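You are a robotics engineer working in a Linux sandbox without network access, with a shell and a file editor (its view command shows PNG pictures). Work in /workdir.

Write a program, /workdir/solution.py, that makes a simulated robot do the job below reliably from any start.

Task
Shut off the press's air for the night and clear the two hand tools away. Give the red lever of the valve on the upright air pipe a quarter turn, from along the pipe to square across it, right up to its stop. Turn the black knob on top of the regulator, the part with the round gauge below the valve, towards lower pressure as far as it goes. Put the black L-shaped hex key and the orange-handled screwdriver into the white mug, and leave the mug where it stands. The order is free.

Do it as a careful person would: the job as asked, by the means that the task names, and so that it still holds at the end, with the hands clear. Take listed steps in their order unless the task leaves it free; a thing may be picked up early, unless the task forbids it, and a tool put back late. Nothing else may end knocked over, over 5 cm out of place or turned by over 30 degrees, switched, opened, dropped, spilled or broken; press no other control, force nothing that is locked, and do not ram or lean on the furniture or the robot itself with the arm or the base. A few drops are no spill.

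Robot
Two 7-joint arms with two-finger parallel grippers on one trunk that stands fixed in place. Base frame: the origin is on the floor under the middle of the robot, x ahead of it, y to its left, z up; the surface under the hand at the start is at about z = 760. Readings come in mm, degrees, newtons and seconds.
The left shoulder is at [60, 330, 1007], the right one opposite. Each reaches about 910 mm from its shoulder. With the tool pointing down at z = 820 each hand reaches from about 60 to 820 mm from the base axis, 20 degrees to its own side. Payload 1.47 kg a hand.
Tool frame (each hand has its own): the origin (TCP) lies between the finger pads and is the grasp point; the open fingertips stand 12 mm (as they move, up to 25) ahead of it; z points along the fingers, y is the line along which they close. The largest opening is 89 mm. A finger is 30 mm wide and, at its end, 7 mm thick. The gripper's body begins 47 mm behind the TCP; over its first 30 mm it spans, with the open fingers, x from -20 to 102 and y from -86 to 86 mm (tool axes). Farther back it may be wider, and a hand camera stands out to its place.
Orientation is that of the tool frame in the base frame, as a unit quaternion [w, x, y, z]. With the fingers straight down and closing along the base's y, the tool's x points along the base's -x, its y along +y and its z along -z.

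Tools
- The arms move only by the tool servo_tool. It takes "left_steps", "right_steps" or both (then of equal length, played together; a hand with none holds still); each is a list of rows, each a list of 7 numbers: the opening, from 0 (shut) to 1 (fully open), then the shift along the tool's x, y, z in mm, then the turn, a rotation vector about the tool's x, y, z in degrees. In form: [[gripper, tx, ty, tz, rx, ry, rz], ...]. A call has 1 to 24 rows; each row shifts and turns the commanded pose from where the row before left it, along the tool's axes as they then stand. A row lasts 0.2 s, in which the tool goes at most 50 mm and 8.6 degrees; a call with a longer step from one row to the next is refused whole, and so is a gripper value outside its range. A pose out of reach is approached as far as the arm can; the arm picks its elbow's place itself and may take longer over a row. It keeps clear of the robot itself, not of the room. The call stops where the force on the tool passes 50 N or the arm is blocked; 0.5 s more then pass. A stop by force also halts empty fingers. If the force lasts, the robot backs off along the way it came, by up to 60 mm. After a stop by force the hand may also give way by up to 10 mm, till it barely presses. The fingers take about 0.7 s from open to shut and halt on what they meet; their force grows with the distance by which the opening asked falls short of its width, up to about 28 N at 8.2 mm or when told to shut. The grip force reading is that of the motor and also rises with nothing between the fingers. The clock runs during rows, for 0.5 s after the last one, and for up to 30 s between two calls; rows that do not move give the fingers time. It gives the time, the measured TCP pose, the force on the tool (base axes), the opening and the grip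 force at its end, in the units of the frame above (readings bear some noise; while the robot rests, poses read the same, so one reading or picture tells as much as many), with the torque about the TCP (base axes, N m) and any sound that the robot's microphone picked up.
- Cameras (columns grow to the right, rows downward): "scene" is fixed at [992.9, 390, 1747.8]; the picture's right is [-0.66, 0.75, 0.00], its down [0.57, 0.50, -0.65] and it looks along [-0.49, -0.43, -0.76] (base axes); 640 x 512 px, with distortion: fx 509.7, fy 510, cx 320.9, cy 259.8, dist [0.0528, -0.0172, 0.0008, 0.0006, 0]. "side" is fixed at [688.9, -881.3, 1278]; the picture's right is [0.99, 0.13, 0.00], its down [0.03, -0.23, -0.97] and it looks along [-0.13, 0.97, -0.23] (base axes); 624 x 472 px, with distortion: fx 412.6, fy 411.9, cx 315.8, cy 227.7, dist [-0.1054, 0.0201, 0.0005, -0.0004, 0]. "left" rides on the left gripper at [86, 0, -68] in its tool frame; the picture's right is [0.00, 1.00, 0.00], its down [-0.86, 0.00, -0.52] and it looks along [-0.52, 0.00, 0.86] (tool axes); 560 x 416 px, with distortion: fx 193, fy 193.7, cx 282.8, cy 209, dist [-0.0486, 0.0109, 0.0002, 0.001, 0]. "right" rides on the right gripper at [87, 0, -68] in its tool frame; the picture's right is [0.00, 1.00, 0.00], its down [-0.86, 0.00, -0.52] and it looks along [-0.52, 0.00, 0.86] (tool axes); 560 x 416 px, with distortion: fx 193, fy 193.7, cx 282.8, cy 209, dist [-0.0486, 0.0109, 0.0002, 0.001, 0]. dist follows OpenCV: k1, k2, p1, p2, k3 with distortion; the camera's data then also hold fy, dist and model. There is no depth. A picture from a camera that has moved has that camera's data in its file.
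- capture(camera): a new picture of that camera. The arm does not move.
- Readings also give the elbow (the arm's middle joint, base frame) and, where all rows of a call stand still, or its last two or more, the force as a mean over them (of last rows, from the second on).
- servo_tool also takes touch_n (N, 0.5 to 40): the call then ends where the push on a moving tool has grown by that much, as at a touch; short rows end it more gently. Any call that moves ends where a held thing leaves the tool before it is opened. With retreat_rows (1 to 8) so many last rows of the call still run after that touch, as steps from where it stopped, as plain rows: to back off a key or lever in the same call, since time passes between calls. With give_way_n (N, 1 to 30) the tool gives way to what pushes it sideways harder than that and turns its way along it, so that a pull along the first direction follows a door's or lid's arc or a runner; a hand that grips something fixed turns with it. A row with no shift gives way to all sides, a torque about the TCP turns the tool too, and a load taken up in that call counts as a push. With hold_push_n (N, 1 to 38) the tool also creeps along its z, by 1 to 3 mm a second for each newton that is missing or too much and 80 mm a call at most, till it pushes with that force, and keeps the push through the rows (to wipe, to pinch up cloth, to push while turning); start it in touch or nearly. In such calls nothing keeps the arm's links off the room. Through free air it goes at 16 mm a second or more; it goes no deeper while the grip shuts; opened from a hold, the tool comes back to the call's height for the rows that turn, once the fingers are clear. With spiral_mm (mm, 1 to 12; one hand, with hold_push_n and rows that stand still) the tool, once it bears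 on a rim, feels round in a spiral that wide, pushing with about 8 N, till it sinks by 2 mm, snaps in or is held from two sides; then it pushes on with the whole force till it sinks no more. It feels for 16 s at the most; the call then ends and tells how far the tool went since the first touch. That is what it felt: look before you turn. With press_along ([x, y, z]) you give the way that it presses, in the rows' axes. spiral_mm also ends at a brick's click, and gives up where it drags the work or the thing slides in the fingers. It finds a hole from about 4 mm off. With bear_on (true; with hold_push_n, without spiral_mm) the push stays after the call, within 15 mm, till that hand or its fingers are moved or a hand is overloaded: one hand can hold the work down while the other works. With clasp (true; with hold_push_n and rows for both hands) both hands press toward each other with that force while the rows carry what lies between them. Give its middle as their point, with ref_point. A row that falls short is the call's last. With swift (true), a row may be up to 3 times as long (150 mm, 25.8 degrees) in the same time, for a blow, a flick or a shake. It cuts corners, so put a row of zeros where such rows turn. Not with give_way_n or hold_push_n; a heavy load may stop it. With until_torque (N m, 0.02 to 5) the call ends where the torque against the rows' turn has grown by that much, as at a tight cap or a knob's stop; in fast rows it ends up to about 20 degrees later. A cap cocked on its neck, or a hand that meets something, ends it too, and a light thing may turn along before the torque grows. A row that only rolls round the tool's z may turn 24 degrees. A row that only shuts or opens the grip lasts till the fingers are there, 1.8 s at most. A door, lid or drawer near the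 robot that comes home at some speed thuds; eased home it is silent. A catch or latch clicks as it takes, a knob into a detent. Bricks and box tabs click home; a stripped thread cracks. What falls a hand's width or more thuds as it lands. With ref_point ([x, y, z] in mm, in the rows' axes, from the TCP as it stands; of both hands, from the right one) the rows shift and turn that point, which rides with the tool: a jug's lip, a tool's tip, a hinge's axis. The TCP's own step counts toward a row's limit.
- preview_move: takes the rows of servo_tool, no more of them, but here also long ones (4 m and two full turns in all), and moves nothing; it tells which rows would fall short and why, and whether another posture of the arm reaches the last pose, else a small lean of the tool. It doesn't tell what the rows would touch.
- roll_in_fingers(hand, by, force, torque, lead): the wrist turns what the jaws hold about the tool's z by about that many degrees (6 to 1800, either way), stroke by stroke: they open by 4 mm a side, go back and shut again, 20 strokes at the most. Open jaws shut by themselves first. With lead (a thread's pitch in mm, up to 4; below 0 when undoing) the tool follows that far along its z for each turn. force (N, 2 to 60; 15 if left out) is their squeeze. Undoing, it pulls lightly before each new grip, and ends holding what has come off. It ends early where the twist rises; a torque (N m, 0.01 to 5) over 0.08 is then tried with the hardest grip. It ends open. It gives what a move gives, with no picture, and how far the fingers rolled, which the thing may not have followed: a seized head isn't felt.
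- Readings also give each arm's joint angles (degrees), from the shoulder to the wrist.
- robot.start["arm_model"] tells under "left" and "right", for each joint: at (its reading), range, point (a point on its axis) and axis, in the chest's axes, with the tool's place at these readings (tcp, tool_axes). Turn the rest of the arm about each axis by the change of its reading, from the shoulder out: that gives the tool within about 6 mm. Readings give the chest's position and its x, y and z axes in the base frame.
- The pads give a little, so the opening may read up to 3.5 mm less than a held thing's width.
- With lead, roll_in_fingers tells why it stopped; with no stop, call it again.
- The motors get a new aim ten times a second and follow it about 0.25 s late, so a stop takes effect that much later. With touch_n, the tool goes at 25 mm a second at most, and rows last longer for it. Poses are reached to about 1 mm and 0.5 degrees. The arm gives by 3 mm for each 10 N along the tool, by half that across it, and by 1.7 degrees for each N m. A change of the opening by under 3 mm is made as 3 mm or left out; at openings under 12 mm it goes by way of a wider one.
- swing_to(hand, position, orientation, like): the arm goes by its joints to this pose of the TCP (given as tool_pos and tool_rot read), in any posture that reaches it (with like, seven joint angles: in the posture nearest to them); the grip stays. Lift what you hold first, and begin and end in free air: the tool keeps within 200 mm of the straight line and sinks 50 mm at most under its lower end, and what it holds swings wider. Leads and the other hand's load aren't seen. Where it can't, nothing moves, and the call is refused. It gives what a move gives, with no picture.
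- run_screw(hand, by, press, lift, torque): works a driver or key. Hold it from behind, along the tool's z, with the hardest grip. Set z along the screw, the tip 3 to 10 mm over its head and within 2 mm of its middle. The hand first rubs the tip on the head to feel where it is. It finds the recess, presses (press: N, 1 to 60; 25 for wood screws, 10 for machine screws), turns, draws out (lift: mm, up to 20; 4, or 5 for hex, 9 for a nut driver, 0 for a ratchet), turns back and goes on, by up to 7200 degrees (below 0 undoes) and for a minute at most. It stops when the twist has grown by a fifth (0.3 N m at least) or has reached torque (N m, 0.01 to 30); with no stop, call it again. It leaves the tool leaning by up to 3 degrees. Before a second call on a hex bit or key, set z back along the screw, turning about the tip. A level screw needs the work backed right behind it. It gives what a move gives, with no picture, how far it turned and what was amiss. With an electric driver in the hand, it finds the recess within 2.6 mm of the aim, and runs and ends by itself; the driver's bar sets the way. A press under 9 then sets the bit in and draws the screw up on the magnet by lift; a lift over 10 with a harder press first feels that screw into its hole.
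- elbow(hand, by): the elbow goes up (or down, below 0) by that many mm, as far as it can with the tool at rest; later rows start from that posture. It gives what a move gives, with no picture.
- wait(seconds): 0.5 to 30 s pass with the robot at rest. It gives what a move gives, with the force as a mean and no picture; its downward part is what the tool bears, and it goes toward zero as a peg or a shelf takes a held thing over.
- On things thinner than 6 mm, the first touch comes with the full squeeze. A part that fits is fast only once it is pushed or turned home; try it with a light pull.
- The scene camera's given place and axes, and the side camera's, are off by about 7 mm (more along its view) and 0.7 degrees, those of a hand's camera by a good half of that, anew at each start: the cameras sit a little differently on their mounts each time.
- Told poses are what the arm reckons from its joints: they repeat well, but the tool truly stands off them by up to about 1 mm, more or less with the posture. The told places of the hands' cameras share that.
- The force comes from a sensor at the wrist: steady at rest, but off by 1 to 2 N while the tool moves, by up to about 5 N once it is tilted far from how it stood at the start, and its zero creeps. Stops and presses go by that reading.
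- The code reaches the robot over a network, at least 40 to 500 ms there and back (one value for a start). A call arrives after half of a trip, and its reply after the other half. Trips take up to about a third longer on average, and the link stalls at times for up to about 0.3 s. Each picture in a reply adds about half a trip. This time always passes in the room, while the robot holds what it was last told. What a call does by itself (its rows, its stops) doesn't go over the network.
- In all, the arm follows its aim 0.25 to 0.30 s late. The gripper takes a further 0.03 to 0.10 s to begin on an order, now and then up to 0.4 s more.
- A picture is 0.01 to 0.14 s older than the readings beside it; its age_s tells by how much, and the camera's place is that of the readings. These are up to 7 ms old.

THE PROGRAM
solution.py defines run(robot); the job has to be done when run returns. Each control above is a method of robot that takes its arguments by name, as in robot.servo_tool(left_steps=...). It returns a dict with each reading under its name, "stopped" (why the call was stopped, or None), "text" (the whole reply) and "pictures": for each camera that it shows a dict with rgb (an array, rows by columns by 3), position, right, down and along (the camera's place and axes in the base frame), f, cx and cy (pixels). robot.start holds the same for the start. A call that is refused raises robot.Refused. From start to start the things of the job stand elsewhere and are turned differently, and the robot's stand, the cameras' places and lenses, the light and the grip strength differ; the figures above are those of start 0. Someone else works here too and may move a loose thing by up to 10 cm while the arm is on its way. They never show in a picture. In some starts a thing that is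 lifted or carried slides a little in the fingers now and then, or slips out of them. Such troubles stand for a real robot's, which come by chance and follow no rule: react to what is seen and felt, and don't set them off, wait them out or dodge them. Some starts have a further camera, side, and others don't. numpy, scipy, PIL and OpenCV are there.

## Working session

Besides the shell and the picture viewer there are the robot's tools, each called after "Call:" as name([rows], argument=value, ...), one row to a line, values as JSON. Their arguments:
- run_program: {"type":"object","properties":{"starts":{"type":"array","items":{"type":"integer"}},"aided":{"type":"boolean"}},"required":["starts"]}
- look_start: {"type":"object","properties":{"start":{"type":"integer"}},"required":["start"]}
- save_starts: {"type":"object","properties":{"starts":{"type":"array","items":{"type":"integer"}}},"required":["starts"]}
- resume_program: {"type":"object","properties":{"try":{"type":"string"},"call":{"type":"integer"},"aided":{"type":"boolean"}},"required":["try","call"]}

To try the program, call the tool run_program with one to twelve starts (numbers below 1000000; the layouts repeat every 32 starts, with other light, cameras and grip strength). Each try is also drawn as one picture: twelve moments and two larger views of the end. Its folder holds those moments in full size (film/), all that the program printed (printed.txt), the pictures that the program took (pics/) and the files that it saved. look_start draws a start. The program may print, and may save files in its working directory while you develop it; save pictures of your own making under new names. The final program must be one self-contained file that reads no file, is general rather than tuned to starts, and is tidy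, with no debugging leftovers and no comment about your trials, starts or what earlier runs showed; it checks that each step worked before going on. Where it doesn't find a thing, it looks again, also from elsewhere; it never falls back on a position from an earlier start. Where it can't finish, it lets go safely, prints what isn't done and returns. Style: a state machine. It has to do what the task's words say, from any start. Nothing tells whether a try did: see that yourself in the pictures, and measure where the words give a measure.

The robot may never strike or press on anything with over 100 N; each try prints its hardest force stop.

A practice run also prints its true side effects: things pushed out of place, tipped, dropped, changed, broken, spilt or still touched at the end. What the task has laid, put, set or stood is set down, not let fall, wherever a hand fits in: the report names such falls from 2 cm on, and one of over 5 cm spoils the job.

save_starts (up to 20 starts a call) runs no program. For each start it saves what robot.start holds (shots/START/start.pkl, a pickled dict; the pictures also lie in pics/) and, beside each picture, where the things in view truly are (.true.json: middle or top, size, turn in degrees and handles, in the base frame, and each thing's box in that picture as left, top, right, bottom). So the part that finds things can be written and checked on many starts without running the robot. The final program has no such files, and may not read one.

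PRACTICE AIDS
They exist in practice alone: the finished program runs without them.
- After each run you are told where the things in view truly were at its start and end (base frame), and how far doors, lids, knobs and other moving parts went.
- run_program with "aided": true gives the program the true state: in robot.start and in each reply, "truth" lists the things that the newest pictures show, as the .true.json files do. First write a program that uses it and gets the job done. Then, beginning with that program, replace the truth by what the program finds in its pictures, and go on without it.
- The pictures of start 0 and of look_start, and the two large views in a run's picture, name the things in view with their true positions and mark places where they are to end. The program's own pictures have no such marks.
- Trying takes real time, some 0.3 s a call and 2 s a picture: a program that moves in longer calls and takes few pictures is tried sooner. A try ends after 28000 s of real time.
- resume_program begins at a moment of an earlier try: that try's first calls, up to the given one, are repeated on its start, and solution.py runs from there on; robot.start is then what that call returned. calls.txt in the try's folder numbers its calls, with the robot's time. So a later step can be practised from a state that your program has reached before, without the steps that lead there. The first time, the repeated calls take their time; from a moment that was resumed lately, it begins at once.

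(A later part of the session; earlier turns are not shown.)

Call:
run_program(starts=[2,11,25,18,10,28,26,27,6,30], aided=true)

```text
start 2: the program ran to its end; ended at 275 s after 161 calls; force stops 0; side effects: none; picture: runs/013_start2/film.png
truly, at the start (base frame, mm): red air valve middle [871.0, 200.0, 1179.0], turned to 0.0 degrees (shut 90.0, open 0.0); pressure knob middle [900.0, 105.0, 971.0], turned to 200.0 degrees (shut 0.0, open 320.0); hex key middle [808.0, 79.0, 762.0], turned -82.0 degrees; mug middle [353.0, 142.0, 807.0], turned -61.0 degrees; cross screwdriver middle [669.0, 43.0, 775.0], turned 17.0 degrees
truly, at the end (base frame, mm): red air valve middle [871.0, 254.0, 1125.0], turned to 90.0 degrees (shut 90.0, open 0.0); pressure knob middle [900.0, 105.0, 971.0], turned to -0.0 degrees (shut 0.0, open 320.0); hex key middle [348.0, 171.0, 812.0], turned -74.0 degrees; mug middle [353.0, 142.0, 807.0], turned -61.0 degrees; cross screwdriver middle [325.0, 173.0, 860.0], turned -42.0 degrees
truly, parts that move: red air valve turns from 90 (shut) to 0 (open) degrees: 0 at the start, 0 to 90 on the way, 90 at the end; pressure knob turns from 0 (shut) to 320 (open) degrees: 200 at the start, -0 to 200 on the way, -0 at the end; gauge needle turns from 0 (shut) to 270 (open) degrees: 135 at the start, 1.1 to 135 on the way, 1.1 at the end
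ross screwdriver [669.0, 43.0, 895.0] 16.0 0
t=244 lifted | right [611.7, 25.2, 911.6] F [0.0, -0.4, -0.6] T [0.04, 0.04, 0.01] w 33.5 27.4  
   inhand lifted [48.1 -0.5 39.5] want [46.8  0.  41.1] handle [-4.2 -1.1 16.3] 0
      moved cross screwdriver [304.0, 191.0, 971.0] -41.0 61
t=248 over | right [294.1, 199.8, 1031.4] F [0.4, -0.5, -0.5] T [0.05, 0.01, -0.02] w 33.5 28.1  
   inhand over [46.9  0.2 40.3] want [46.8  0.  41.1] handle [-4.1 -0.5 17.3] 61
      moved cross screwdriver [330.0, 169.0, 862.0] -41.0 61
t=256 inside [-1.1  0.2 -0.3] | right [319.1, 178.4, 921.6] F [-0.3, 0.0, 0.6] T [-0.02, -0.06, -0.03] w 32.8 26.2 stopped in row 4 (right hand): the force on the tool changed by as muc 
   inhand inside [47.3  0.1 39. ] want [46.8  0.  41.1] handle [-4.2 -0.1 16.4] 61
      moved cross screwdriver [325.0, 173.0, 860.0] -42.0 59
t=258 released | right [319.0, 178.3, 921.6] F [0.3, -0.6, 0.3] T [0.05, 0.02, -0.03] w 52.0 0.1  
PUT [325.0, 173.0, 860.0] 59 [765.0, 955.0]
.........................................................................................................................................................................................................................................................................................................................................................................................................................................................................................................................................................................................................................................................................................................................................................................................................................................................................................................................................................................................................................................................................................................................................................................................................................................................................................................................................................................................................................................................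...................................................................................................

start 11: the program ran to its end; ended at 246 s after 161 calls; force stops 0; side effects: none; picture: runs/013_start11/film.png
truly, at the start (base frame, mm): red air valve middle [821.0, 250.0, 1179.0], turned to 0.0 degrees (shut 90.0, open 0.0); pressure knob middle [850.0, 155.0, 971.0], turned to 200.0 degrees (shut 0.0, open 320.0); hex key middle [689.0, -53.0, 762.0], turned -167.0 degrees; mug middle [271.0, 169.0, 807.0], turned -135.0 degrees; cross screwdriver middle [806.0, 12.0, 775.0], turned 105.0 degrees
truly, at the end (base frame, mm): red air valve middle [821.0, 304.0, 1125.0], turned to 90.0 degrees (shut 90.0, open 0.0); pressure knob middle [850.0, 155.0, 971.0], turned to -0.0 degrees (shut 0.0, open 320.0); hex key middle [283.0, 195.0, 811.0], turned -68.0 degrees; mug middle [272.0, 169.0, 807.0], turned -135.0 degrees; cross screwdriver middle [267.0, 175.0, 856.0], turned 19.0 degrees
truly, parts that move: red air valve turns from 90 (shut) to 0 (open) degrees: 0 at the start, 0 to 90 on the way, 90 at the end; pressure knob turns from 0 (shut) to 320 (open) degrees: 200 at the start, -0 to 200 on the way, -0 at the end; gauge needle turns from 0 (shut) to 270 (open) degrees: 135 at the start, 1.1 to 135 on the way, 1.1 at the end
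62.6, 10.7, 907.8] F [-0.1, 0.2, -1.1] T [-0.07, -0.03, 0.0] w 33.3 27.3  
   inhand lifted [-56.7  -0.1  12.7] want [-57.    0.   14.6] handle [-0.2 -0.4 12.8] 1
      moved cross screwdriver [236.0, 166.0, 971.0] 21.0 61
t=221 over | left [220.9, 159.7, 1027.0] F [-0.4, -0.4, -1.0] T [0.05, 0.03, -0.06] w 33.3 28.1  
   inhand over [-56.9   0.8  12.9] want [-57.    0.   14.6] handle [-0.5  0.2 13.5] 61
      moved hex key [283.0, 195.0, 811.0] -68.0 68
      moved cross screwdriver [267.0, 177.0, 861.0] 21.0 61
t=227 inside [-1.4 -0.5 -1. ] | left [251.3, 170.2, 916.7] F [-0.4, -0.6, -0.1] T [0.08, -0.07, -0.08] w 33.3 27.3 stopped in row 4 (left hand): the force on the tool changed by as much 
   inhand inside [-57.    1.   12.3] want [-57.    0.   14.6] handle [-0.6  0.5 12.7] 61
      moved cross screwdriver [267.0, 175.0, 856.0] 19.0 56
t=228 released | left [251.3, 170.3, 916.7] F [-0.7, -0.3, 0.2] T [0.06, -0.07, -0.03] w 52.4 0.1  
PUT [267.0, 175.0, 856.0] 56 [763.0, 950.0]
.........................................................................................................................................................................................................................................................................................................................................................................................................................................................................................................................................................................................................................................................................................................................................................................................................................................................................................................................................................................................................................................................................................................................................................................................................................................................................................................................................................................................................................................................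...................................................................................................

start 25: the program ran to its end; ended at 309 s after 203 calls; force stops 1, the hardest at 50 N; side effects: none; picture: runs/013_start25/film.png
truly, at the start (base frame, mm): red air valve middle [871.0, 0.0, 1179.0], turned to 0.0 degrees (shut 90.0, open 0.0); pressure knob middle [900.0, -95.0, 971.0], turned to 200.0 degrees (shut 0.0, open 320.0); hex key middle [621.0, -80.0, 762.0], turned 109.0 degrees; mug middle [348.0, -75.0, 807.0], turned -32.0 degrees; cross screwdriver middle [816.0, -189.0, 775.0], turned 53.0 degrees
truly, at the end (base frame, mm): red air valve middle [871.0, 54.0, 1125.0], turned to 90.0 degrees (shut 90.0, open 0.0); pressure knob middle [900.0, -95.0, 971.0], turned to -0.0 degrees (shut 0.0, open 320.0); hex key middle [416.0, -88.0, 762.0], turned 116.0 degrees; mug middle [348.0, -74.0, 807.0], turned -32.0 degrees; cross screwdriver middle [347.0, -76.0, 857.0], turned 141.0 degrees
truly, parts that move: red air valve turns from 90 (shut) to 0 (open) degrees: 0 at the start, 0 to 90 on the way, 90 at the end; pressure knob turns from 0 (shut) to 320 (open) degrees: 200 at the start, -0 to 200 on the way, -0 at the end; gauge needle turns from 0 (shut) to 270 (open) degrees: 135 at the start, 1.1 to 135 on the way, 1.1 at the end
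driver [818.0, -193.0, 895.0] 56.0 22
t=282 lifted | right [780.3, -241.3, 914.3] F [0.0, -0.1, -1.9] T [0.03, -0.04, 0.01] w 34.3 27.9  
   inhand lifted [47.9  0.2 42.8] want [46.8 -0.3 44.9] handle [-4.4  0.7 20.6] 22
      moved cross screwdriver [372.0, -99.0, 971.0] 140.0 66
t=287 over | right [379.9, -106.1, 1034.0] F [0.1, -0.9, -1.5] T [0.09, -0.04, 0.06] w 34.3 27.8  
   inhand over [46.8  0.8 43.7] want [46.8 -0.3 44.9] handle [-5.3  0.9 20.2] 66
      moved cross screwdriver [347.0, -76.0, 861.0] 140.0 65
t=294 inside [ 0.6 -0.7 -1.5] | right [355.0, -84.5, 923.4] F [-0.4, -0.9, -0.2] T [0.06, -0.03, 0.09] w 34.3 28.0 stopped in row 4 (right hand): the force on the tool changed by as muc 
   inhand inside [46.7  1.  43. ] want [46.8 -0.3 44.9] handle [-5.4  0.4 20.7] 65
      moved cross screwdriver [347.0, -76.0, 857.0] 141.0 59
t=295 released | right [355.1, -84.5, 923.4] F [-0.1, -0.6, -0.5] T [0.06, -0.06, 0.05] w 51.7 0.2  
PUT [347.0, -76.0, 857.0] 59 [761.0, 953.0]
.........................................................................................................................................................................................................................................................................................................................................................................................................................................................................................................................................................................................................................................................................................................................................................................................................................................................................................................................................................................................................................................................................................................................................................................................................................................................................................................................................................................................................................................................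...................................................................................................

start 18: the program ran to its end; ended at 299 s after 203 calls; force stops 0; side effects: none; picture: runs/013_start18/film.png
truly, at the start (base frame, mm): red air valve middle [871.0, 100.0, 1179.0], turned to 0.0 degrees (shut 90.0, open 0.0); pressure knob middle [900.0, 5.0, 971.0], turned to 200.0 degrees (shut 0.0, open 320.0); hex key middle [768.0, -167.0, 762.0], turned 30.0 degrees; mug middle [323.0, 70.0, 807.0], turned 37.0 degrees; cross screwdriver middle [421.0, -137.0, 775.0], turned 29.0 degrees
truly, at the end (base frame, mm): red air valve middle [871.0, 154.0, 1125.0], turned to 90.0 degrees (shut 90.0, open 0.0); pressure knob middle [900.0, 5.0, 971.0], turned to -0.0 degrees (shut 0.0, open 320.0); hex key middle [299.0, 64.0, 810.0], turned 27.0 degrees; mug middle [323.0, 70.0, 807.0], turned 37.0 degrees; cross screwdriver middle [292.0, 53.0, 857.0], turned 17.0 degrees
truly, parts that move: red air valve turns from 90 (shut) to 0 (open) degrees: 0 at the start, 0 to 90 on the way, 90 at the end; pressure knob turns from 0 (shut) to 320 (open) degrees: 200 at the start, -0 to 200.1 on the way, -0 at the end; gauge needle turns from 0 (shut) to 270 (open) degrees: 135 at the start, 1.1 to 135 on the way, 1.1 at the end
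ed | left [371.4, -163.8, 907.3] F [0.1, 0.7, -1.2] T [-0.12, 0.05, 0.0] w 33.6 27.3  
   inhand lifted [-56.4  -0.7  12.1] want [-57.    0.   14.6] handle [ 0.4  0.  12.3] 0
      moved cross screwdriver [257.0, 59.0, 972.0] -1.0 61
t=276 over | left [240.2, 59.0, 1027.5] F [-2.9, 0.0, -0.9] T [0.01, -0.17, 0.0] w 33.6 28.2  
   inhand over [-57.5  -0.2  12.9] want [-57.    0.   14.6] handle [-1.1  1.  13.4] 61
      moved cross screwdriver [291.0, 52.0, 861.0] 19.0 60
t=283 inside [-1.8 -0.9 -1.6] | left [275.0, 46.5, 916.1] F [-2.4, 0.0, -0.9] T [-0.01, -0.15, 0.12] w 33.6 27.3 stopped in row 4 (left hand): the force on the tool changed by as much 
   inhand inside [-56.3  -0.4  12.3] want [-57.    0.   14.6] handle [ 0.3  0.5 13. ] 60
      moved hex key [299.0, 64.0, 810.0] 27.0 63
      moved cross screwdriver [292.0, 53.0, 857.0] 17.0 55
t=284 released | left [274.9, 46.5, 916.2] F [-2.3, 0.1, -0.1] T [-0.01, -0.15, 0.12] w 51.6 0.1  
PUT [292.0, 53.0, 857.0] 55 [764.0, 950.0]
.........................................................................................................................................................................................................................................................................................................................................................................................................................................................................................................................................................................................................................................................................................................................................................................................................................................................................................................................................................................................................................................................................................................................................................................................................................................................................................................................................................................................................................................................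...................................................................................................

start 10: the program ran to its end; ended at 348 s after 210 calls; force stops 0; side effects: none; picture: runs/013_start10/film.png
truly, at the start (base frame, mm): red air valve middle [757.0, 474.0, 1179.0], turned to 0.0 degrees (shut 90.0, open 0.0); pressure knob middle [845.0, 428.0, 971.0], turned to 200.0 degrees (shut 0.0, open 320.0); hex key middle [647.0, 149.0, 762.0], turned 115.0 degrees; mug middle [316.0, 147.0, 807.0], turned -103.0 degrees; cross screwdriver middle [470.0, 186.0, 775.0], turned -53.0 degrees
truly, at the end (base frame, mm): red air valve middle [719.0, 513.0, 1125.0], turned to 90.0 degrees (shut 90.0, open 0.0); pressure knob middle [845.0, 428.0, 971.0], turned to -0.0 degrees (shut 0.0, open 320.0); hex key middle [574.0, 13.0, 762.0], turned 103.0 degrees; mug middle [316.0, 147.0, 807.0], turned -103.0 degrees; cross screwdriver middle [467.0, 191.0, 775.0], turned -59.0 degrees
truly, parts that move: red air valve turns from 90 (shut) to 0 (open) degrees: 0 at the start, 0 to 90 on the way, 90 at the end; pressure knob turns from 0 (shut) to 320 (open) degrees: 200 at the start, -0 to 200 on the way, -0 at the end; gauge needle turns from 0 (shut) to 270 (open) degrees: 135 at the start, 1.1 to 135 on the way, 1.1 at the end
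8 27.8  
      moved cross screwdriver [462.0, 182.0, 775.0] -53.0 22
t=287 lifted | left [439.5, 234.5, 873.9] F [0.6, 0.1, -0.3] T [-0.03, 0.1, 0.0] w 0.0 22.9 stopped in row 5 (left hand): the held thing left the tool; the comman 
   inhand lifted [-55.6  14.3  98.7] want [-57.    0.6  21.1] handle [ 1.  15.6 98.4] 22
SETBACK lost
t=300 down [ 0.2 -0.  -0.1] | left [434.0, 229.3, 795.9] F [0.2, 0.0, 0.1] T [-0.01, 0.03, 0.01] w 55.9 0.1  
t=302 shut | left [434.1, 229.2, 796.2] F [0.1, 0.0, 0.2] T [-0.03, 0.04, 0.01] w 34.0 27.9  
      moved cross screwdriver [467.0, 191.0, 775.0] -59.0 0
t=304 lifted | left [433.8, 229.2, 886.6] F [0.5, -0.3, 0.0] T [0.02, 0.07, -0.01] w 0.0 22.9 stopped in row 5 (left hand): the held thing left the tool; the comman 
   inhand lifted [-71.7  34.1  93.4] want [-58.5   0.6  11.8] handle [-16.3  38.6 103.9] 0
SETBACK lost
SETBACK the left arm found no way to swing
SETBACK the left arm found no way to swing
SETBACK the left arm found no way to swing
.........................................................................................................................................................................................................................................................................................................................................................................................................................................................................................................................................................................................................................................................................................................................................................................................................................................................................................................................................................................................................................................................................................................................................................................................................................................................................................................................................................................................................................................................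...................................................................................................

start 28: the program ran to its end; ended at 225 s after 152 calls; force stops 0; side effects: none; picture: runs/013_start28/film.png
truly, at the start (base frame, mm): red air valve middle [871.0, 200.0, 1179.0], turned to 0.0 degrees (shut 90.0, open 0.0); pressure knob middle [900.0, 105.0, 971.0], turned to 200.0 degrees (shut 0.0, open 320.0); hex key middle [799.0, 91.0, 762.0], turned -20.0 degrees; mug middle [460.0, 12.0, 807.0], turned 64.0 degrees; cross screwdriver middle [567.0, -54.0, 775.0], turned 80.0 degrees
truly, at the end (base frame, mm): red air valve middle [871.0, 254.0, 1125.0], turned to 90.0 degrees (shut 90.0, open 0.0); pressure knob middle [900.0, 105.0, 971.0], turned to 0.0 degrees (shut 0.0, open 320.0); hex key middle [447.0, 1.0, 814.0], turned -37.0 degrees; mug middle [460.0, 12.0, 807.0], turned 64.0 degrees; cross screwdriver middle [463.0, -18.0, 857.0], turned 120.0 degrees
truly, parts that move: red air valve turns from 90 (shut) to 0 (open) degrees: 0 at the start, 0 to 90 on the way, 90 at the end; pressure knob turns from 0 (shut) to 320 (open) degrees: 200 at the start, -0 to 200 on the way, 0 at the end; gauge needle turns from 0 (shut) to 270 (open) degrees: 135 at the start, 1.1 to 135 on the way, 1.1 at the end
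 [567.0, -54.0, 895.0] 80.0 0
t=203 lifted | right [556.8, -110.0, 907.4] F [0.1, -0.1, -1.0] T [-0.02, 0.03, 0.0] w 33.2 27.8  
   inhand lifted [-56.9  -0.3  12.4] want [-57.   -0.   14.6] handle [-0.2 -1.1 13.4] 0
      moved cross screwdriver [478.0, -48.0, 970.0] 121.0 61
t=207 over | right [486.0, -62.8, 1026.7] F [-0.2, 0.7, 1.0] T [0.12, 0.09, -0.02] w 33.2 27.7  
   inhand over [-57.7  -0.5  13.1] want [-57.   -0.   14.6] handle [-1.3 -0.6 13.3] 61
      moved cross screwdriver [460.0, -20.0, 861.0] 121.0 61
t=213 inside [ 0.3 -1.  -0.4] | right [468.9, -34.5, 917.3] F [-0.6, 0.8, 1.9] T [0.19, 0.12, 0.01] w 33.2 27.6 stopped in row 4 (right hand): the force on the tool changed by as muc 
   inhand inside [-57.4   0.4  12.9] want [-57.   -0.   14.6] handle [-0.8 -0.5 13.4] 61
      moved cross screwdriver [463.0, -18.0, 857.0] 120.0 57
t=214 released | right [469.0, -34.5, 917.3] F [-0.5, 0.7, 1.9] T [0.15, 0.07, 0.01] w 52.4 0.1  
PUT [463.0, -18.0, 857.0] 57 [762.0, 952.0]
.........................................................................................................................................................................................................................................................................................................................................................................................................................................................................................................................................................................................................................................................................................................................................................................................................................................................................................................................................................................................................................................................................................................................................................................................................................................................................................................................................................................................................................................................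...................................................................................................

start 26: the program ran to its end; ended at 270 s after 189 calls; force stops 0; side effects: none; picture: runs/013_start26/film.png
truly, at the start (base frame, mm): red air valve middle [871.0, 200.0, 1179.0], turned to 0.0 degrees (shut 90.0, open 0.0); pressure knob middle [900.0, 105.0, 971.0], turned to 200.0 degrees (shut 0.0, open 320.0); hex key middle [608.0, -5.0, 762.0], turned 43.0 degrees; mug middle [400.0, 90.0, 807.0], turned -114.0 degrees; cross screwdriver middle [799.0, 7.0, 775.0], turned -36.0 degrees
truly, at the end (base frame, mm): red air valve middle [871.0, 254.0, 1125.0], turned to 90.0 degrees (shut 90.0, open 0.0); pressure knob middle [900.0, 105.0, 971.0], turned to -0.0 degrees (shut 0.0, open 320.0); hex key middle [641.0, -30.0, 762.0], turned 63.0 degrees; mug middle [400.0, 90.0, 807.0], turned -114.0 degrees; cross screwdriver middle [414.0, 123.0, 857.0], turned -117.0 degrees
truly, parts that move: red air valve turns from 90 (shut) to 0 (open) degrees: 0 at the start, 0 to 90 on the way, 90 at the end; pressure knob turns from 0 (shut) to 320 (open) degrees: 200 at the start, -0 to 200.1 on the way, -0 at the end; gauge needle turns from 0 (shut) to 270 (open) degrees: 135 at the start, 1.1 to 135 on the way, 1.1 at the end
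ed cross screwdriver [588.0, 162.0, 895.0] -36.0 1
t=242 lifted | left [539.2, 197.5, 911.6] F [0.2, 0.1, -1.1] T [0.0, 0.01, 0.01] w 33.2 27.7  
   inhand lifted [48.4  0.1 39.7] want [46.8  0.  41.1] handle [-3.3  0.4 16.7] 1
      moved cross screwdriver [432.0, 150.0, 970.0] -120.0 61
t=247 over | left [439.4, 163.5, 1030.4] F [0.0, 0.2, -1.2] T [0.11, -0.02, 0.06] w 33.2 28.1  
   inhand over [48.6 -0.5 39.1] want [46.8  0.  41.1] handle [-3.7 -0.5 15.8] 61
      moved cross screwdriver [416.0, 122.0, 861.0] -120.0 61
t=254 inside [ 0.3  1.4 -0.7] | left [423.4, 135.3, 921.2] F [-0.2, 0.3, -0.1] T [0.03, 0.02, 0.04] w 33.2 27.5 stopped in row 4 (left hand): the force on the tool changed by as much 
   inhand inside [48.3 -0.5 39. ] want [46.8  0.  41.1] handle [-3.3 -0.4 16.5] 61
      moved cross screwdriver [414.0, 123.0, 857.0] -117.0 56
t=255 released | left [423.5, 135.4, 921.2] F [0.3, 0.4, -0.2] T [0.06, 0.02, 0.06] w 51.1 0.0  
PUT [414.0, 123.0, 857.0] 56 [763.0, 951.0]
.........................................................................................................................................................................................................................................................................................................................................................................................................................................................................................................................................................................................................................................................................................................................................................................................................................................................................................................................................................................................................................................................................................................................................................................................................................................................................................................................................................................................................................................................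...................................................................................................

start 27: the program ran to its end; ended at 213 s after 134 calls; force stops 0; side effects: none; picture: runs/013_start27/film.png
truly, at the start (base frame, mm): red air valve middle [821.0, 0.0, 1179.0], turned to 0.0 degrees (shut 90.0, open 0.0); pressure knob middle [850.0, -95.0, 971.0], turned to 200.0 degrees (shut 0.0, open 320.0); hex key middle [413.0, -81.0, 762.0], turned -19.0 degrees; mug middle [396.0, 100.0, 807.0], turned 24.0 degrees; cross screwdriver middle [330.0, -255.0, 775.0], turned 54.0 degrees
truly, at the end (base frame, mm): red air valve middle [821.0, 54.0, 1125.0], turned to 90.0 degrees (shut 90.0, open 0.0); pressure knob middle [850.0, -95.0, 971.0], turned to 0.1 degrees (shut 0.0, open 320.0); hex key middle [369.0, 94.0, 812.0], turned 22.0 degrees; mug middle [396.0, 100.0, 807.0], turned 24.0 degrees; cross screwdriver middle [361.0, 86.0, 859.0], turned 16.0 degrees
truly, parts that move: red air valve turns from 90 (shut) to 0 (open) degrees: 0 at the start, 0 to 90 on the way, 90 at the end; pressure knob turns from 0 (shut) to 320 (open) degrees: 200 at the start, -0 to 200 on the way, 0.1 at the end; gauge needle turns from 0 (shut) to 270 (open) degrees: 135 at the start, 1.1 to 135 on the way, 1.1 at the end
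wdriver [329.0, -255.0, 895.0] 54.0 0
t=184 lifted | left [295.8, -301.0, 907.9] F [0.0, -0.5, -0.8] T [0.05, 0.02, 0.03] w 33.6 27.5  
   inhand lifted [-57.3  -0.8  13. ] want [-57.    0.   14.6] handle [-0.7 -1.  12.9] 0
      moved cross screwdriver [332.0, 75.0, 972.0] 20.0 61
t=188 over | left [315.5, 69.4, 1027.0] F [-1.6, 0.2, -1.1] T [-0.02, -0.11, 0.1] w 33.6 27.4  
   inhand over [-57.3  -0.5  12.4] want [-57.    0.   14.6] handle [-0.7  0.4 13. ] 61
      moved cross screwdriver [364.0, 87.0, 861.0] 20.0 60
t=196 inside [-0.7 -0.2 -1.6] | left [347.0, 80.9, 916.1] F [-0.9, 0.6, -0.9] T [-0.04, -0.09, 0.15] w 33.6 27.6 stopped in row 4 (left hand): the force on the tool changed by as much 
   inhand inside [-56.4   0.3  12.3] want [-57.    0.   14.6] handle [-0.  -0.3 12.3] 60
      moved cross screwdriver [361.0, 86.0, 859.0] 16.0 57
t=197 released | left [346.8, 80.8, 916.2] F [-0.9, 0.2, -0.2] T [-0.02, -0.08, 0.1] w 52.4 0.0  
PUT [361.0, 86.0, 859.0] 57 [764.0, 953.0]
.........................................................................................................................................................................................................................................................................................................................................................................................................................................................................................................................................................................................................................................................................................................................................................................................................................................................................................................................................................................................................................................................................................................................................................................................................................................................................................................................................................................................................................................................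...................................................................................................

start 6: the program ran to its end; ended at 278 s after 161 calls; force stops 0; side effects: none; picture: runs/013_start6/film.png
truly, at the start (base frame, mm): red air valve middle [871.0, -100.0, 1179.0], turned to 0.0 degrees (shut 90.0, open 0.0); pressure knob middle [900.0, -195.0, 971.0], turned to 200.0 degrees (shut 0.0, open 320.0); hex key middle [683.0, -63.0, 762.0], turned 157.0 degrees; mug middle [422.0, -22.0, 807.0], turned 100.0 degrees; cross screwdriver middle [607.0, -231.0, 775.0], turned -149.0 degrees
truly, at the end (base frame, mm): red air valve middle [871.0, -46.0, 1125.0], turned to 90.0 degrees (shut 90.0, open 0.0); pressure knob middle [900.0, -195.0, 971.0], turned to -0.0 degrees (shut 0.0, open 320.0); hex key middle [680.0, -61.0, 762.0], turned 156.0 degrees; mug middle [422.0, -23.0, 807.0], turned 100.0 degrees; cross screwdriver middle [411.0, -29.0, 857.0], turned -39.0 degrees
truly, parts that move: red air valve turns from 90 (shut) to 0 (open) degrees: 0 at the start, 0 to 90 on the way, 90 at the end; pressure knob turns from 0 (shut) to 320 (open) degrees: 200 at the start, -0 to 200 on the way, -0 at the end; gauge needle turns from 0 (shut) to 270 (open) degrees: 135 at the start, 1.1 to 135 on the way, 1.1 at the end
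-231.0, 895.0] -149.0 0
t=242 lifted | right [654.9, -201.2, 907.5] F [0.1, -0.1, -1.1] T [0.04, -0.02, 0.0] w 33.1 27.8  
   inhand lifted [-56.4   0.9  12.4] want [-57.    0.   14.6] handle [-0.4  0.8 12.5] 0
      moved cross screwdriver [387.0, -8.0, 971.0] -39.0 61
t=248 over | right [373.7, 2.8, 1026.8] F [-0.1, -0.4, -0.8] T [0.04, -0.01, -0.02] w 33.1 27.9  
   inhand over [-57.1   0.2  11.9] want [-57.    0.   14.6] handle [-0.5 -0.1 13.2] 61
      moved cross screwdriver [410.0, -28.0, 861.0] -40.0 61
t=257 inside [-2.6  1.5 -0.9] | right [397.0, -17.3, 916.8] F [-0.1, -0.2, 0.0] T [-0.05, -0.07, 0.0] w 33.1 28.0 stopped in row 4 (right hand): the force on the tool changed by as muc 
   inhand inside [-57.    0.2  12.3] want [-57.    0.   14.6] handle [-0.7  0.4 12.8] 61
      moved cross screwdriver [411.0, -29.0, 857.0] -39.0 55
t=259 released | right [398.1, -17.3, 916.7] F [-0.3, -0.1, 0.3] T [-0.01, -0.05, -0.01] w 52.4 0.1  
PUT [411.0, -29.0, 857.0] 55 [764.0, 950.0]
.........................................................................................................................................................................................................................................................................................................................................................................................................................................................................................................................................................................................................................................................................................................................................................................................................................................................................................................................................................................................................................................................................................................................................................................................................................................................................................................................................................................................................................................................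...................................................................................................

start 30: the program crashed; ended at 249 s after 155 calls; force stops 0; side effects: none; picture: runs/013_start30/film.png
truly, at the start (base frame, mm): red air valve middle [821.0, 150.0, 1179.0], turned to 0.0 degrees (shut 90.0, open 0.0); pressure knob middle [850.0, 55.0, 971.0], turned to 200.0 degrees (shut 0.0, open 320.0); hex key middle [803.0, 51.0, 762.0], turned -74.0 degrees; mug middle [299.0, -139.0, 807.0], turned -163.0 degrees; cross screwdriver middle [478.0, -9.0, 775.0], turned 122.0 degrees
truly, at the end (base frame, mm): red air valve middle [821.0, 204.0, 1125.0], turned to 90.0 degrees (shut 90.0, open 0.0); pressure knob middle [850.0, 55.0, 971.0], turned to -0.0 degrees (shut 0.0, open 320.0); hex key middle [309.0, -127.0, 812.0], turned -5.0 degrees; mug middle [299.0, -139.0, 807.0], turned -163.0 degrees; cross screwdriver middle [478.0, -9.0, 775.0], turned 122.0 degrees
truly, parts that move: red air valve turns from 90 (shut) to 0 (open) degrees: 0 at the start, 0 to 90 on the way, 90 at the end; pressure knob turns from 0 (shut) to 320 (open) degrees: 200 at the start, -0 to 200 on the way, -0 at the end; gauge needle turns from 0 (shut) to 270 (open) degrees: 135 at the start, 1.1 to 135 on the way, 1.1 at the end
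2, 0.6] T [0.06, -0.02, 0.0] w 24.5 0.1 stopped in row 8 (left hand): the force on the tool changed by as much 
t=189 pressed [ 1.  -0.8  0.5] | left [576.4, -107.3, 785.4] F [-1.1, 0.7, 8.8] T [0.26, 0.08, 0.01] w 24.1 0.1  
t=191 shut | left [575.3, -109.0, 785.2] F [-2.7, -0.8, 8.5] T [0.18, 0.15, 0.02] w 6.1 26.8  
      moved hex key [570.0, 78.0, 765.0] -73.0 0
t=194 slid | left [557.1, 72.1, 788.1] F [-0.6, -0.4, -0.9] T [0.06, -0.09, 0.0] w 6.1 27.0  
fetched [571.0, 78.0, 762.0]
      moved hex key [571.0, 78.0, 762.0] -73.0 0
t=213 down [-0.4 -0.7 -0.1] | right [543.7, 113.0, 784.8] F [0.3, 0.3, 0.5] T [0.01, 0.01, -0.01] w 23.5 0.1 stopped in row 8 (right hand): the force on the tool changed by as muc 
t=214 pressed [ 0.  -0.6 -0.2] | right [544.1, 113.1, 784.7] F [-3.6, -4.4, 11.0] T [-0.16, 0.19, 0.0] w 24.5 2.4  
t=215 shut | right [544.4, 114.8, 784.3] F [-2.0, -2.1, 8.8] T [-0.02, 0.06, -0.02] w 6.1 26.4  
      moved hex key [571.0, 78.0, 883.0] -73.0 1
t=217 lifted | right [544.3, 114.7, 905.1] F [0.0, -0.4, -1.0] T [0.09, 0.0, 0.0] w 6.1 26.8  
   inhand lifted [-42.9  14.8  21.1] want [-42.   15.3  22.4] handle [-33.2   0.   22.1] 1
      moved hex key [315.0, -126.0, 923.0] -20.0 71
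t=222 over | right [316.5, -142.3, 970.4] F [0.8, -0.9, -0.9] T [0.11, 0.16, -0.08] w 6.1 26.9  
   inhand over [-42.5  14.8  22. ] want [-42.   15.3  22.4] handle [-33.   -0.1  22.1] 71
      moved hex key [317.0, -126.0, 826.0] -20.0 71
t=227 inside [ 0.6  0.5 -0. ] | right [318.4, -142.0, 873.9] F [0.9, -0.8, -1.1] T [0.12, 0.18, -0.07] w 6.1 26.9  
   inhand inside [-43.1  14.5  22. ] want [-42.   15.3  22.4] handle [-33.5  -0.4  22.1] 71
      moved hex key [309.0, -127.0, 812.0] -5.0 70
t=229 released | right [318.5, -142.0, 874.0] F [0.9, -0.9, -0.7] T [0.12, 0.17, -0.08] w 12.9 0.1  
SETBACK the left arm found no way to swing
Traceback (most recent call last):
  File "solution.py", line 1003, in run
    if job.put(tool): break
       ~~~~~~~^^^^^^
  File "solution.py", line 970, in put
    self.fetch(tool); return False
    ~~~~~~~~~~^^^^^^
  File "solution.py", line 938, in fetch
    route = b.best_route(work); hand = route.hand
                                       ^^^^^^^^^^
AttributeError: 'NoneType' object has no attribute 'hand'
```

```bash
cd /workdir && for s in 25 10; do echo "=== $s"; awk '/^KNOB/{f=1} f' runs/013_start$s/printed.txt | cut -c1-170 | grep -v '^\.\.\.' | head -60; done
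```

```text
=== 25
KNOB -0.0
t=157 down [ 0.3  0.1 -0.4] | right [649.4, -114.6, 784.5] F [-0.1, -0.5, 0.3] T [0.07, 0.0, 0.01] w 23.6 0.1 stopped in row 8 (right hand): the force on the tool changed
t=158 pressed [ 0.7  0.2 -0.5] | right [649.8, -114.5, 784.4] F [-3.5, -0.8, 10.2] T [0.03, 0.25, 0.01] w 24.5 1.9  
t=160 shut | right [650.2, -114.9, 784.0] F [-2.1, -1.6, 10.3] T [0.06, 0.08, 0.04] w 6.0 27.3  
      moved hex key [621.0, -81.0, 883.0] 109.0 0
t=162 lifted | right [648.5, -115.8, 904.8] F [0.0, -0.2, -0.6] T [0.03, -0.01, 0.0] w 6.0 27.5  
   inhand lifted [-42.8  14.4  21.8] want [-42.   15.3  22.4] handle [-33.5  -0.4  21.8] 0
      moved hex key [416.0, -88.0, 762.0] 116.0 180
t=166 over | right [382.5, -73.0, 961.6] F [0.2, -0.5, 0.5] T [0.12, -0.01, -0.03] w 0.0 21.1 stopped in row 14 (right hand): the held thing left the tool; the comm 
   inhand over [-168.2  -42.2  105.4] want [-42.   15.3  22.4] handle [-160.3  -34.   120.4] 180
SETBACK lost
t=186 down [ 0.3  0.3 -0.5] | right [442.5, -106.4, 787.5] F [-0.2, 0.1, 0.1] T [0.0, -0.04, 0.0] w 23.6 0.1 stopped in row 8 (right hand): the force on the tool changed 
t=187 pressed [ 0.7  0.7 -0.7] | right [442.9, -106.0, 787.3] F [-4.0, -2.9, 16.8] T [-0.24, 0.17, -0.05] w 24.5 3.0  
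t=188 shut | right [444.1, -105.6, 786.6] F [-0.7, -1.3, 13.4] T [-0.1, -0.02, -0.02] w 0.0 22.8  
t=191 slid | right [515.6, -188.8, 788.0] F [-0.4, 0.1, -0.8] T [0.02, -0.04, 0.0] w 0.0 22.6  
fetched [416.0, -88.0, 762.0]
t=205 down [-0.4 -0.2 -0.4] | right [441.8, -106.9, 787.6] F [0.2, -0.2, 0.1] T [-0.01, 0.01, 0.02] w 23.6 0.1 stopped in row 8 (right hand): the force on the tool change
t=207 pressed [ 1.7  1.  -0.8] | right [443.9, -105.7, 787.2] F [-2.5, -1.2, 16.2] T [-0.25, 0.25, -0.01] w 26.0 1.9  
t=208 shut | right [442.6, -107.2, 786.7] F [0.0, 0.2, -0.7] T [-0.01, 0.0, 0.01] w 0.0 20.4 stopped in row 1 (right hand): the force on the tool passed its limit  
t=211 slid | right [515.7, -188.6, 788.1] F [-0.1, 0.0, -0.6] T [0.03, -0.01, 0.01] w 0.0 20.7  
fetched [416.0, -88.0, 762.0]
t=225 down [ 0.1  0.1 -0.3] | right [444.8, -111.9, 788.7] F [-0.1, -0.1, -0.7] T [0.06, -0.01, -0.01] w 23.6 0.0 stopped in row 8 (right hand): the force on the tool cha
t=226 pressed [ 0.5  0.6 -0.5] | right [445.2, -111.4, 788.5] F [-5.3, -3.3, 18.6] T [-0.14, 0.25, -0.03] w 24.8 3.3  
t=232 shut | right [446.0, -111.8, 788.3] F [-4.1, -3.4, 18.0] T [-0.1, 0.08, -0.04] w 8.3 3.1  
t=235 slid | right [478.4, -216.5, 790.4] F [-0.2, 0.2, -0.7] T [0.02, -0.01, 0.0] w 0.0 22.8  
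fetched [416.0, -88.0, 762.0]
t=249 down [-0.2 -0.4 -0.5] | right [442.0, -107.1, 787.5] F [-0.5, -0.5, -0.1] T [0.04, -0.02, -0.01] w 23.6 0.1 stopped in row 8 (right hand): the force on the tool cha
t=250 pressed [ 0.3  0.1 -0.8] | right [442.5, -106.6, 787.2] F [-6.0, -3.1, 17.9] T [-0.26, 0.17, -0.05] w 24.8 3.6  
t=252 shut | right [442.6, -106.5, 786.7] F [-5.7, -2.9, 16.3] T [-0.22, 0.09, -0.06] w 0.0 22.3  
t=255 slid | right [515.4, -188.2, 788.0] F [-0.4, 0.2, -0.5] T [-0.01, -0.04, 0.01] w 0.0 22.2  
fetched [416.0, -88.0, 762.0]
t=266 down [ 0.5 -0.1  0.3] | right [780.7, -236.6, 791.8] F [-0.2, -0.4, -0.8] T [0.11, -0.08, 0.0] w 55.9 0.0  
t=268 shut | right [780.2, -236.5, 791.2] F [-0.2, 0.0, -0.8] T [0.06, -0.08, 0.0] w 33.7 28.0  
      moved cross screwdriver [818.0, -193.0, 775.0] 55.0 22
t=270 lifted | right [780.0, -237.0, 891.2] F [0.1, 0.1, -0.9] T [0.04, -0.03, 0.02] w 0.0 22.0 stopped in row 6 (right hand): the held thing left the tool; the comma 
   inhand lifted [  5.8   3.7 129.7] want [46.8 -0.  41.1] handle [-45.9   5.  106.8] 22
SETBACK lost
t=279 down [0.6 0.4 0.5] | right [781.0, -240.8, 795.3] F [-0.1, -0.2, -0.8] T [0.07, -0.07, 0.02] w 55.6 0.0  
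t=280 shut | right [780.7, -240.8, 795.0] F [-0.7, -0.1, -0.7] T [0.06, -0.11, 0.0] w 34.3 27.9  
      moved cross screwdriver [818.0, -193.0, 895.0] 56.0 22
t=282 lifted | right [780.3, -241.3, 914.3] F [0.0, -0.1, -1.9] T [0.03, -0.04, 0.01] w 34.3 27.9  
   inhand lifted [47.9  0.2 42.8] want [46.8 -0.3 44.9] handle [-4.4  0.7 20.6] 22
      moved cross screwdriver [372.0, -99.0, 971.0] 140.0 66
t=287 over | right [379.9, -106.1, 1034.0] F [0.1, -0.9, -1.5] T [0.09, -0.04, 0.06] w 34.3 27.8  
   inhand over [46.8  0.8 43.7] want [46.8 -0.3 44.9] handle [-5.3  0.9 20.2] 66
      moved cross screwdriver [347.0, -76.0, 861.0] 140.0 65
t=294 inside [ 0.6 -0.7 -1.5] | right [355.0, -84.5, 923.4] F [-0.4, -0.9, -0.2] T [0.06, -0.03, 0.09] w 34.3 28.0 stopped in row 4 (right hand): the force on the tool ch
   inhand inside [46.7  1.  43. ] want [46.8 -0.3 44.9] handle [-5.4  0.4 20.7] 65
      moved cross screwdriver [347.0, -76.0, 857.0] 141.0 59
t=295 released | right [355.1, -84.5, 923.4] F [-0.1, -0.6, -0.5] T [0.06, -0.06, 0.05] w 51.7 0.2  
PUT [347.0, -76.0, 857.0] 59 [761.0, 953.0]
=== 10
KNOB -0.0
t=169 down [0.1 0.5 0.2] | left [678.7, 117.9, 785.1] F [0.1, 0.1, 0.5] T [-0.03, 0.03, 0.0] w 24.5 0.0 stopped in row 8 (left hand): the force on the tool changed by as 
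t=171 pressed [0.3 0.6 0.1] | left [678.9, 118.0, 785.0] F [-2.8, 2.6, 9.9] T [0.02, 0.28, -0.02] w 24.8 1.2  
t=172 shut | left [678.6, 115.9, 784.8] F [-4.0, 0.1, 9.8] T [0.08, 0.21, 0.03] w 6.0 26.4  
      moved hex key [647.0, 150.0, 883.0] 115.0 1
t=175 lifted | left [678.6, 116.6, 904.5] F [0.2, 0.0, -0.4] T [-0.01, 0.03, 0.0] w 6.0 26.4  
   inhand lifted [-43.5  14.4  21.8] want [-42.   15.3  22.4] handle [-34.5  -0.2  21.7] 1
      moved hex key [640.0, 150.0, 765.0] -92.0 3
t=179 over | left [478.4, 139.8, 942.5] F [0.4, 0.0, 0.0] T [0.0, 0.06, -0.03] w 0.0 21.7 stopped in row 14 (left hand): the held thing left the tool; the comma 
   inhand over [-157.3 -181.6   45.3] want [-42.   15.3  22.4] handle [-161.4 -164.3   48. ] 0
SETBACK lost
      moved hex key [643.0, 150.0, 762.0] -92.0 0
t=198 down [ 0.  -0.   0.3] | left [629.2, 192.5, 785.2] F [0.4, 0.1, 0.4] T [-0.01, 0.02, 0.01] w 24.0 0.4 stopped in row 8 (left hand): the force on the tool changed by
t=199 pressed [ 0.4 -0.2 -0. ] | left [629.6, 192.3, 784.9] F [-5.2, 0.8, 12.5] T [0.06, 0.24, 0.01] w 24.8 2.1  
t=201 shut | left [630.6, 192.1, 784.8] F [-3.2, 0.0, 11.0] T [0.1, 0.17, 0.04] w 6.0 27.3  
      moved hex key [663.0, 154.0, 762.0] -104.0 0
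t=203 lifted | left [628.8, 192.5, 904.5] F [0.2, 0.1, -0.4] T [0.0, 0.04, 0.01] w 0.0 22.7 stopped in row 7 (left hand): the held thing left the tool; the comman 
   inhand lifted [-37.3  35.5 142.5] want [-42.   15.3  22.4] handle [-24.7  23.1 142.5] 0
SETBACK lost
t=215 down [0.3 0.2 0.4] | left [658.6, 198.7, 785.3] F [0.1, 0.0, 0.6] T [0.02, 0.06, 0.01] w 23.6 0.2 stopped in row 8 (left hand): the force on the tool changed by as 
t=217 pressed [ 1.  -0.2  0.2] | left [659.3, 198.3, 785.1] F [-2.9, 0.4, 10.8] T [0.01, 0.21, 0.0] w 24.0 1.1  
t=218 shut | left [659.8, 198.5, 784.8] F [-2.2, 0.0, 10.4] T [0.0, 0.13, -0.01] w 6.0 27.0  
      moved hex key [661.0, 154.0, 882.0] -104.0 0
t=220 lifted | left [656.9, 198.8, 904.7] F [0.4, -0.1, -0.4] T [0.03, 0.06, 0.0] w 6.0 26.5  
   inhand lifted [-42.5  14.9  22.6] want [-42.   15.3  22.4] handle [-32.8   0.1  22.6] 0
      moved hex key [574.0, 13.0, 762.0] 103.0 180
t=223 over | left [548.6, 185.7, 925.5] F [0.5, 0.0, 0.2] T [-0.02, 0.03, 0.02] w 0.0 22.3 stopped in row 7 (left hand): the held thing left the tool; the comman 
   inhand over [-221.5   34.1   83.5] want [-42.   15.3  22.4] handle [-233.2   20.1   81.1] 180
SETBACK lost
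t=242 down [-0.1 -0.   0.2] | left [598.3, -24.5, 785.1] F [0.7, -0.1, 0.6] T [-0.01, 0.06, 0.01] w 24.0 0.1 stopped in row 8 (left hand): the force on the tool changed b
t=243 pressed [ 0.3 -0.   0.1] | left [598.7, -24.5, 785.0] F [-4.4, 4.4, 11.6] T [0.03, 0.23, -0.03] w 24.5 1.7  
t=245 shut | left [596.9, -26.7, 784.3] F [-4.1, 0.2, 10.2] T [0.12, 0.23, 0.03] w 0.0 19.6  
t=247 lifted | left [597.8, -25.1, 904.5] F [0.4, 0.0, -0.1] T [0.01, 0.07, 0.0] w 0.0 20.0  
   inhand lifted [-42.7  14.7 142.4] want [-42.   15.3  22.4] handle [-33.   30.3 142.4] 180
SETBACK lost
t=260 down [-0.1  0.5  0.3] | left [598.3, -24.0, 785.2] F [0.2, 0.3, 0.6] T [-0.01, 0.08, 0.0] w 24.0 0.2 stopped in row 8 (left hand): the force on the tool changed by 
t=261 pressed [0.4 0.3 0.2] | left [598.8, -24.2, 785.1] F [-2.9, 4.1, 10.8] T [0.07, 0.25, -0.05] w 24.5 1.6  
t=262 shut | left [598.9, -25.7, 784.2] F [-2.3, 1.2, 9.7] T [0.13, 0.15, 0.0] w 0.0 21.9  
t=265 lifted | left [598.3, -24.4, 904.9] F [0.4, 0.1, -0.4] T [-0.01, 0.07, 0.0] w 0.0 22.1  
   inhand lifted [-41.9  15.2 142.9] want [-42.   15.3  22.4] handle [-32.2  30.8 142.9] 180
SETBACK lost
t=284 down [-0.1  0.2 -0.2] | left [439.8, 234.8, 793.2] F [0.5, -0.1, 0.3] T [0.01, 0.06, -0.01] w 55.6 0.0  
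t=285 shut | left [439.8, 234.9, 793.4] F [0.4, 0.3, 0.2] T [-0.01, 0.05, 0.0] w 32.8 27.8  
      moved cross screwdriver [462.0, 182.0, 775.0] -53.0 22
t=287 lifted | left [439.5, 234.5, 873.9] F [0.6, 0.1, -0.3] T [-0.03, 0.1, 0.0] w 0.0 22.9 stopped in row 5 (left hand): the held thing left the tool; the comman 
   inhand lifted [-55.6  14.3  98.7] want [-57.    0.6  21.1] handle [ 1.  15.6 98.4] 22
SETBACK lost
t=300 down [ 0.2 -0.  -0.1] | left [434.0, 229.3, 795.9] F [0.2, 0.0, 0.1] T [-0.01, 0.03, 0.01] w 55.9 0.1  
t=302 shut | left [434.1, 229.2, 796.2] F [0.1, 0.0, 0.2] T [-0.03, 0.04, 0.01] w 34.0 27.9  
      moved cross screwdriver [467.0, 191.0, 775.0] -59.0 0
t=304 lifted | left [433.8, 229.2, 886.6] F [0.5, -0.3, 0.0] T [0.02, 0.07, -0.01] w 0.0 22.9 stopped in row 5 (left hand): the held thing left the tool; the comman 
   inhand lifted [-71.7  34.1  93.4] want [-58.5   0.6  11.8] handle [-16.3  38.6 103.9] 0
SETBACK lost
SETBACK the left arm found no way to swing
SETBACK the left arm found no way to swing
SETBACK the left arm found no way to swing
```

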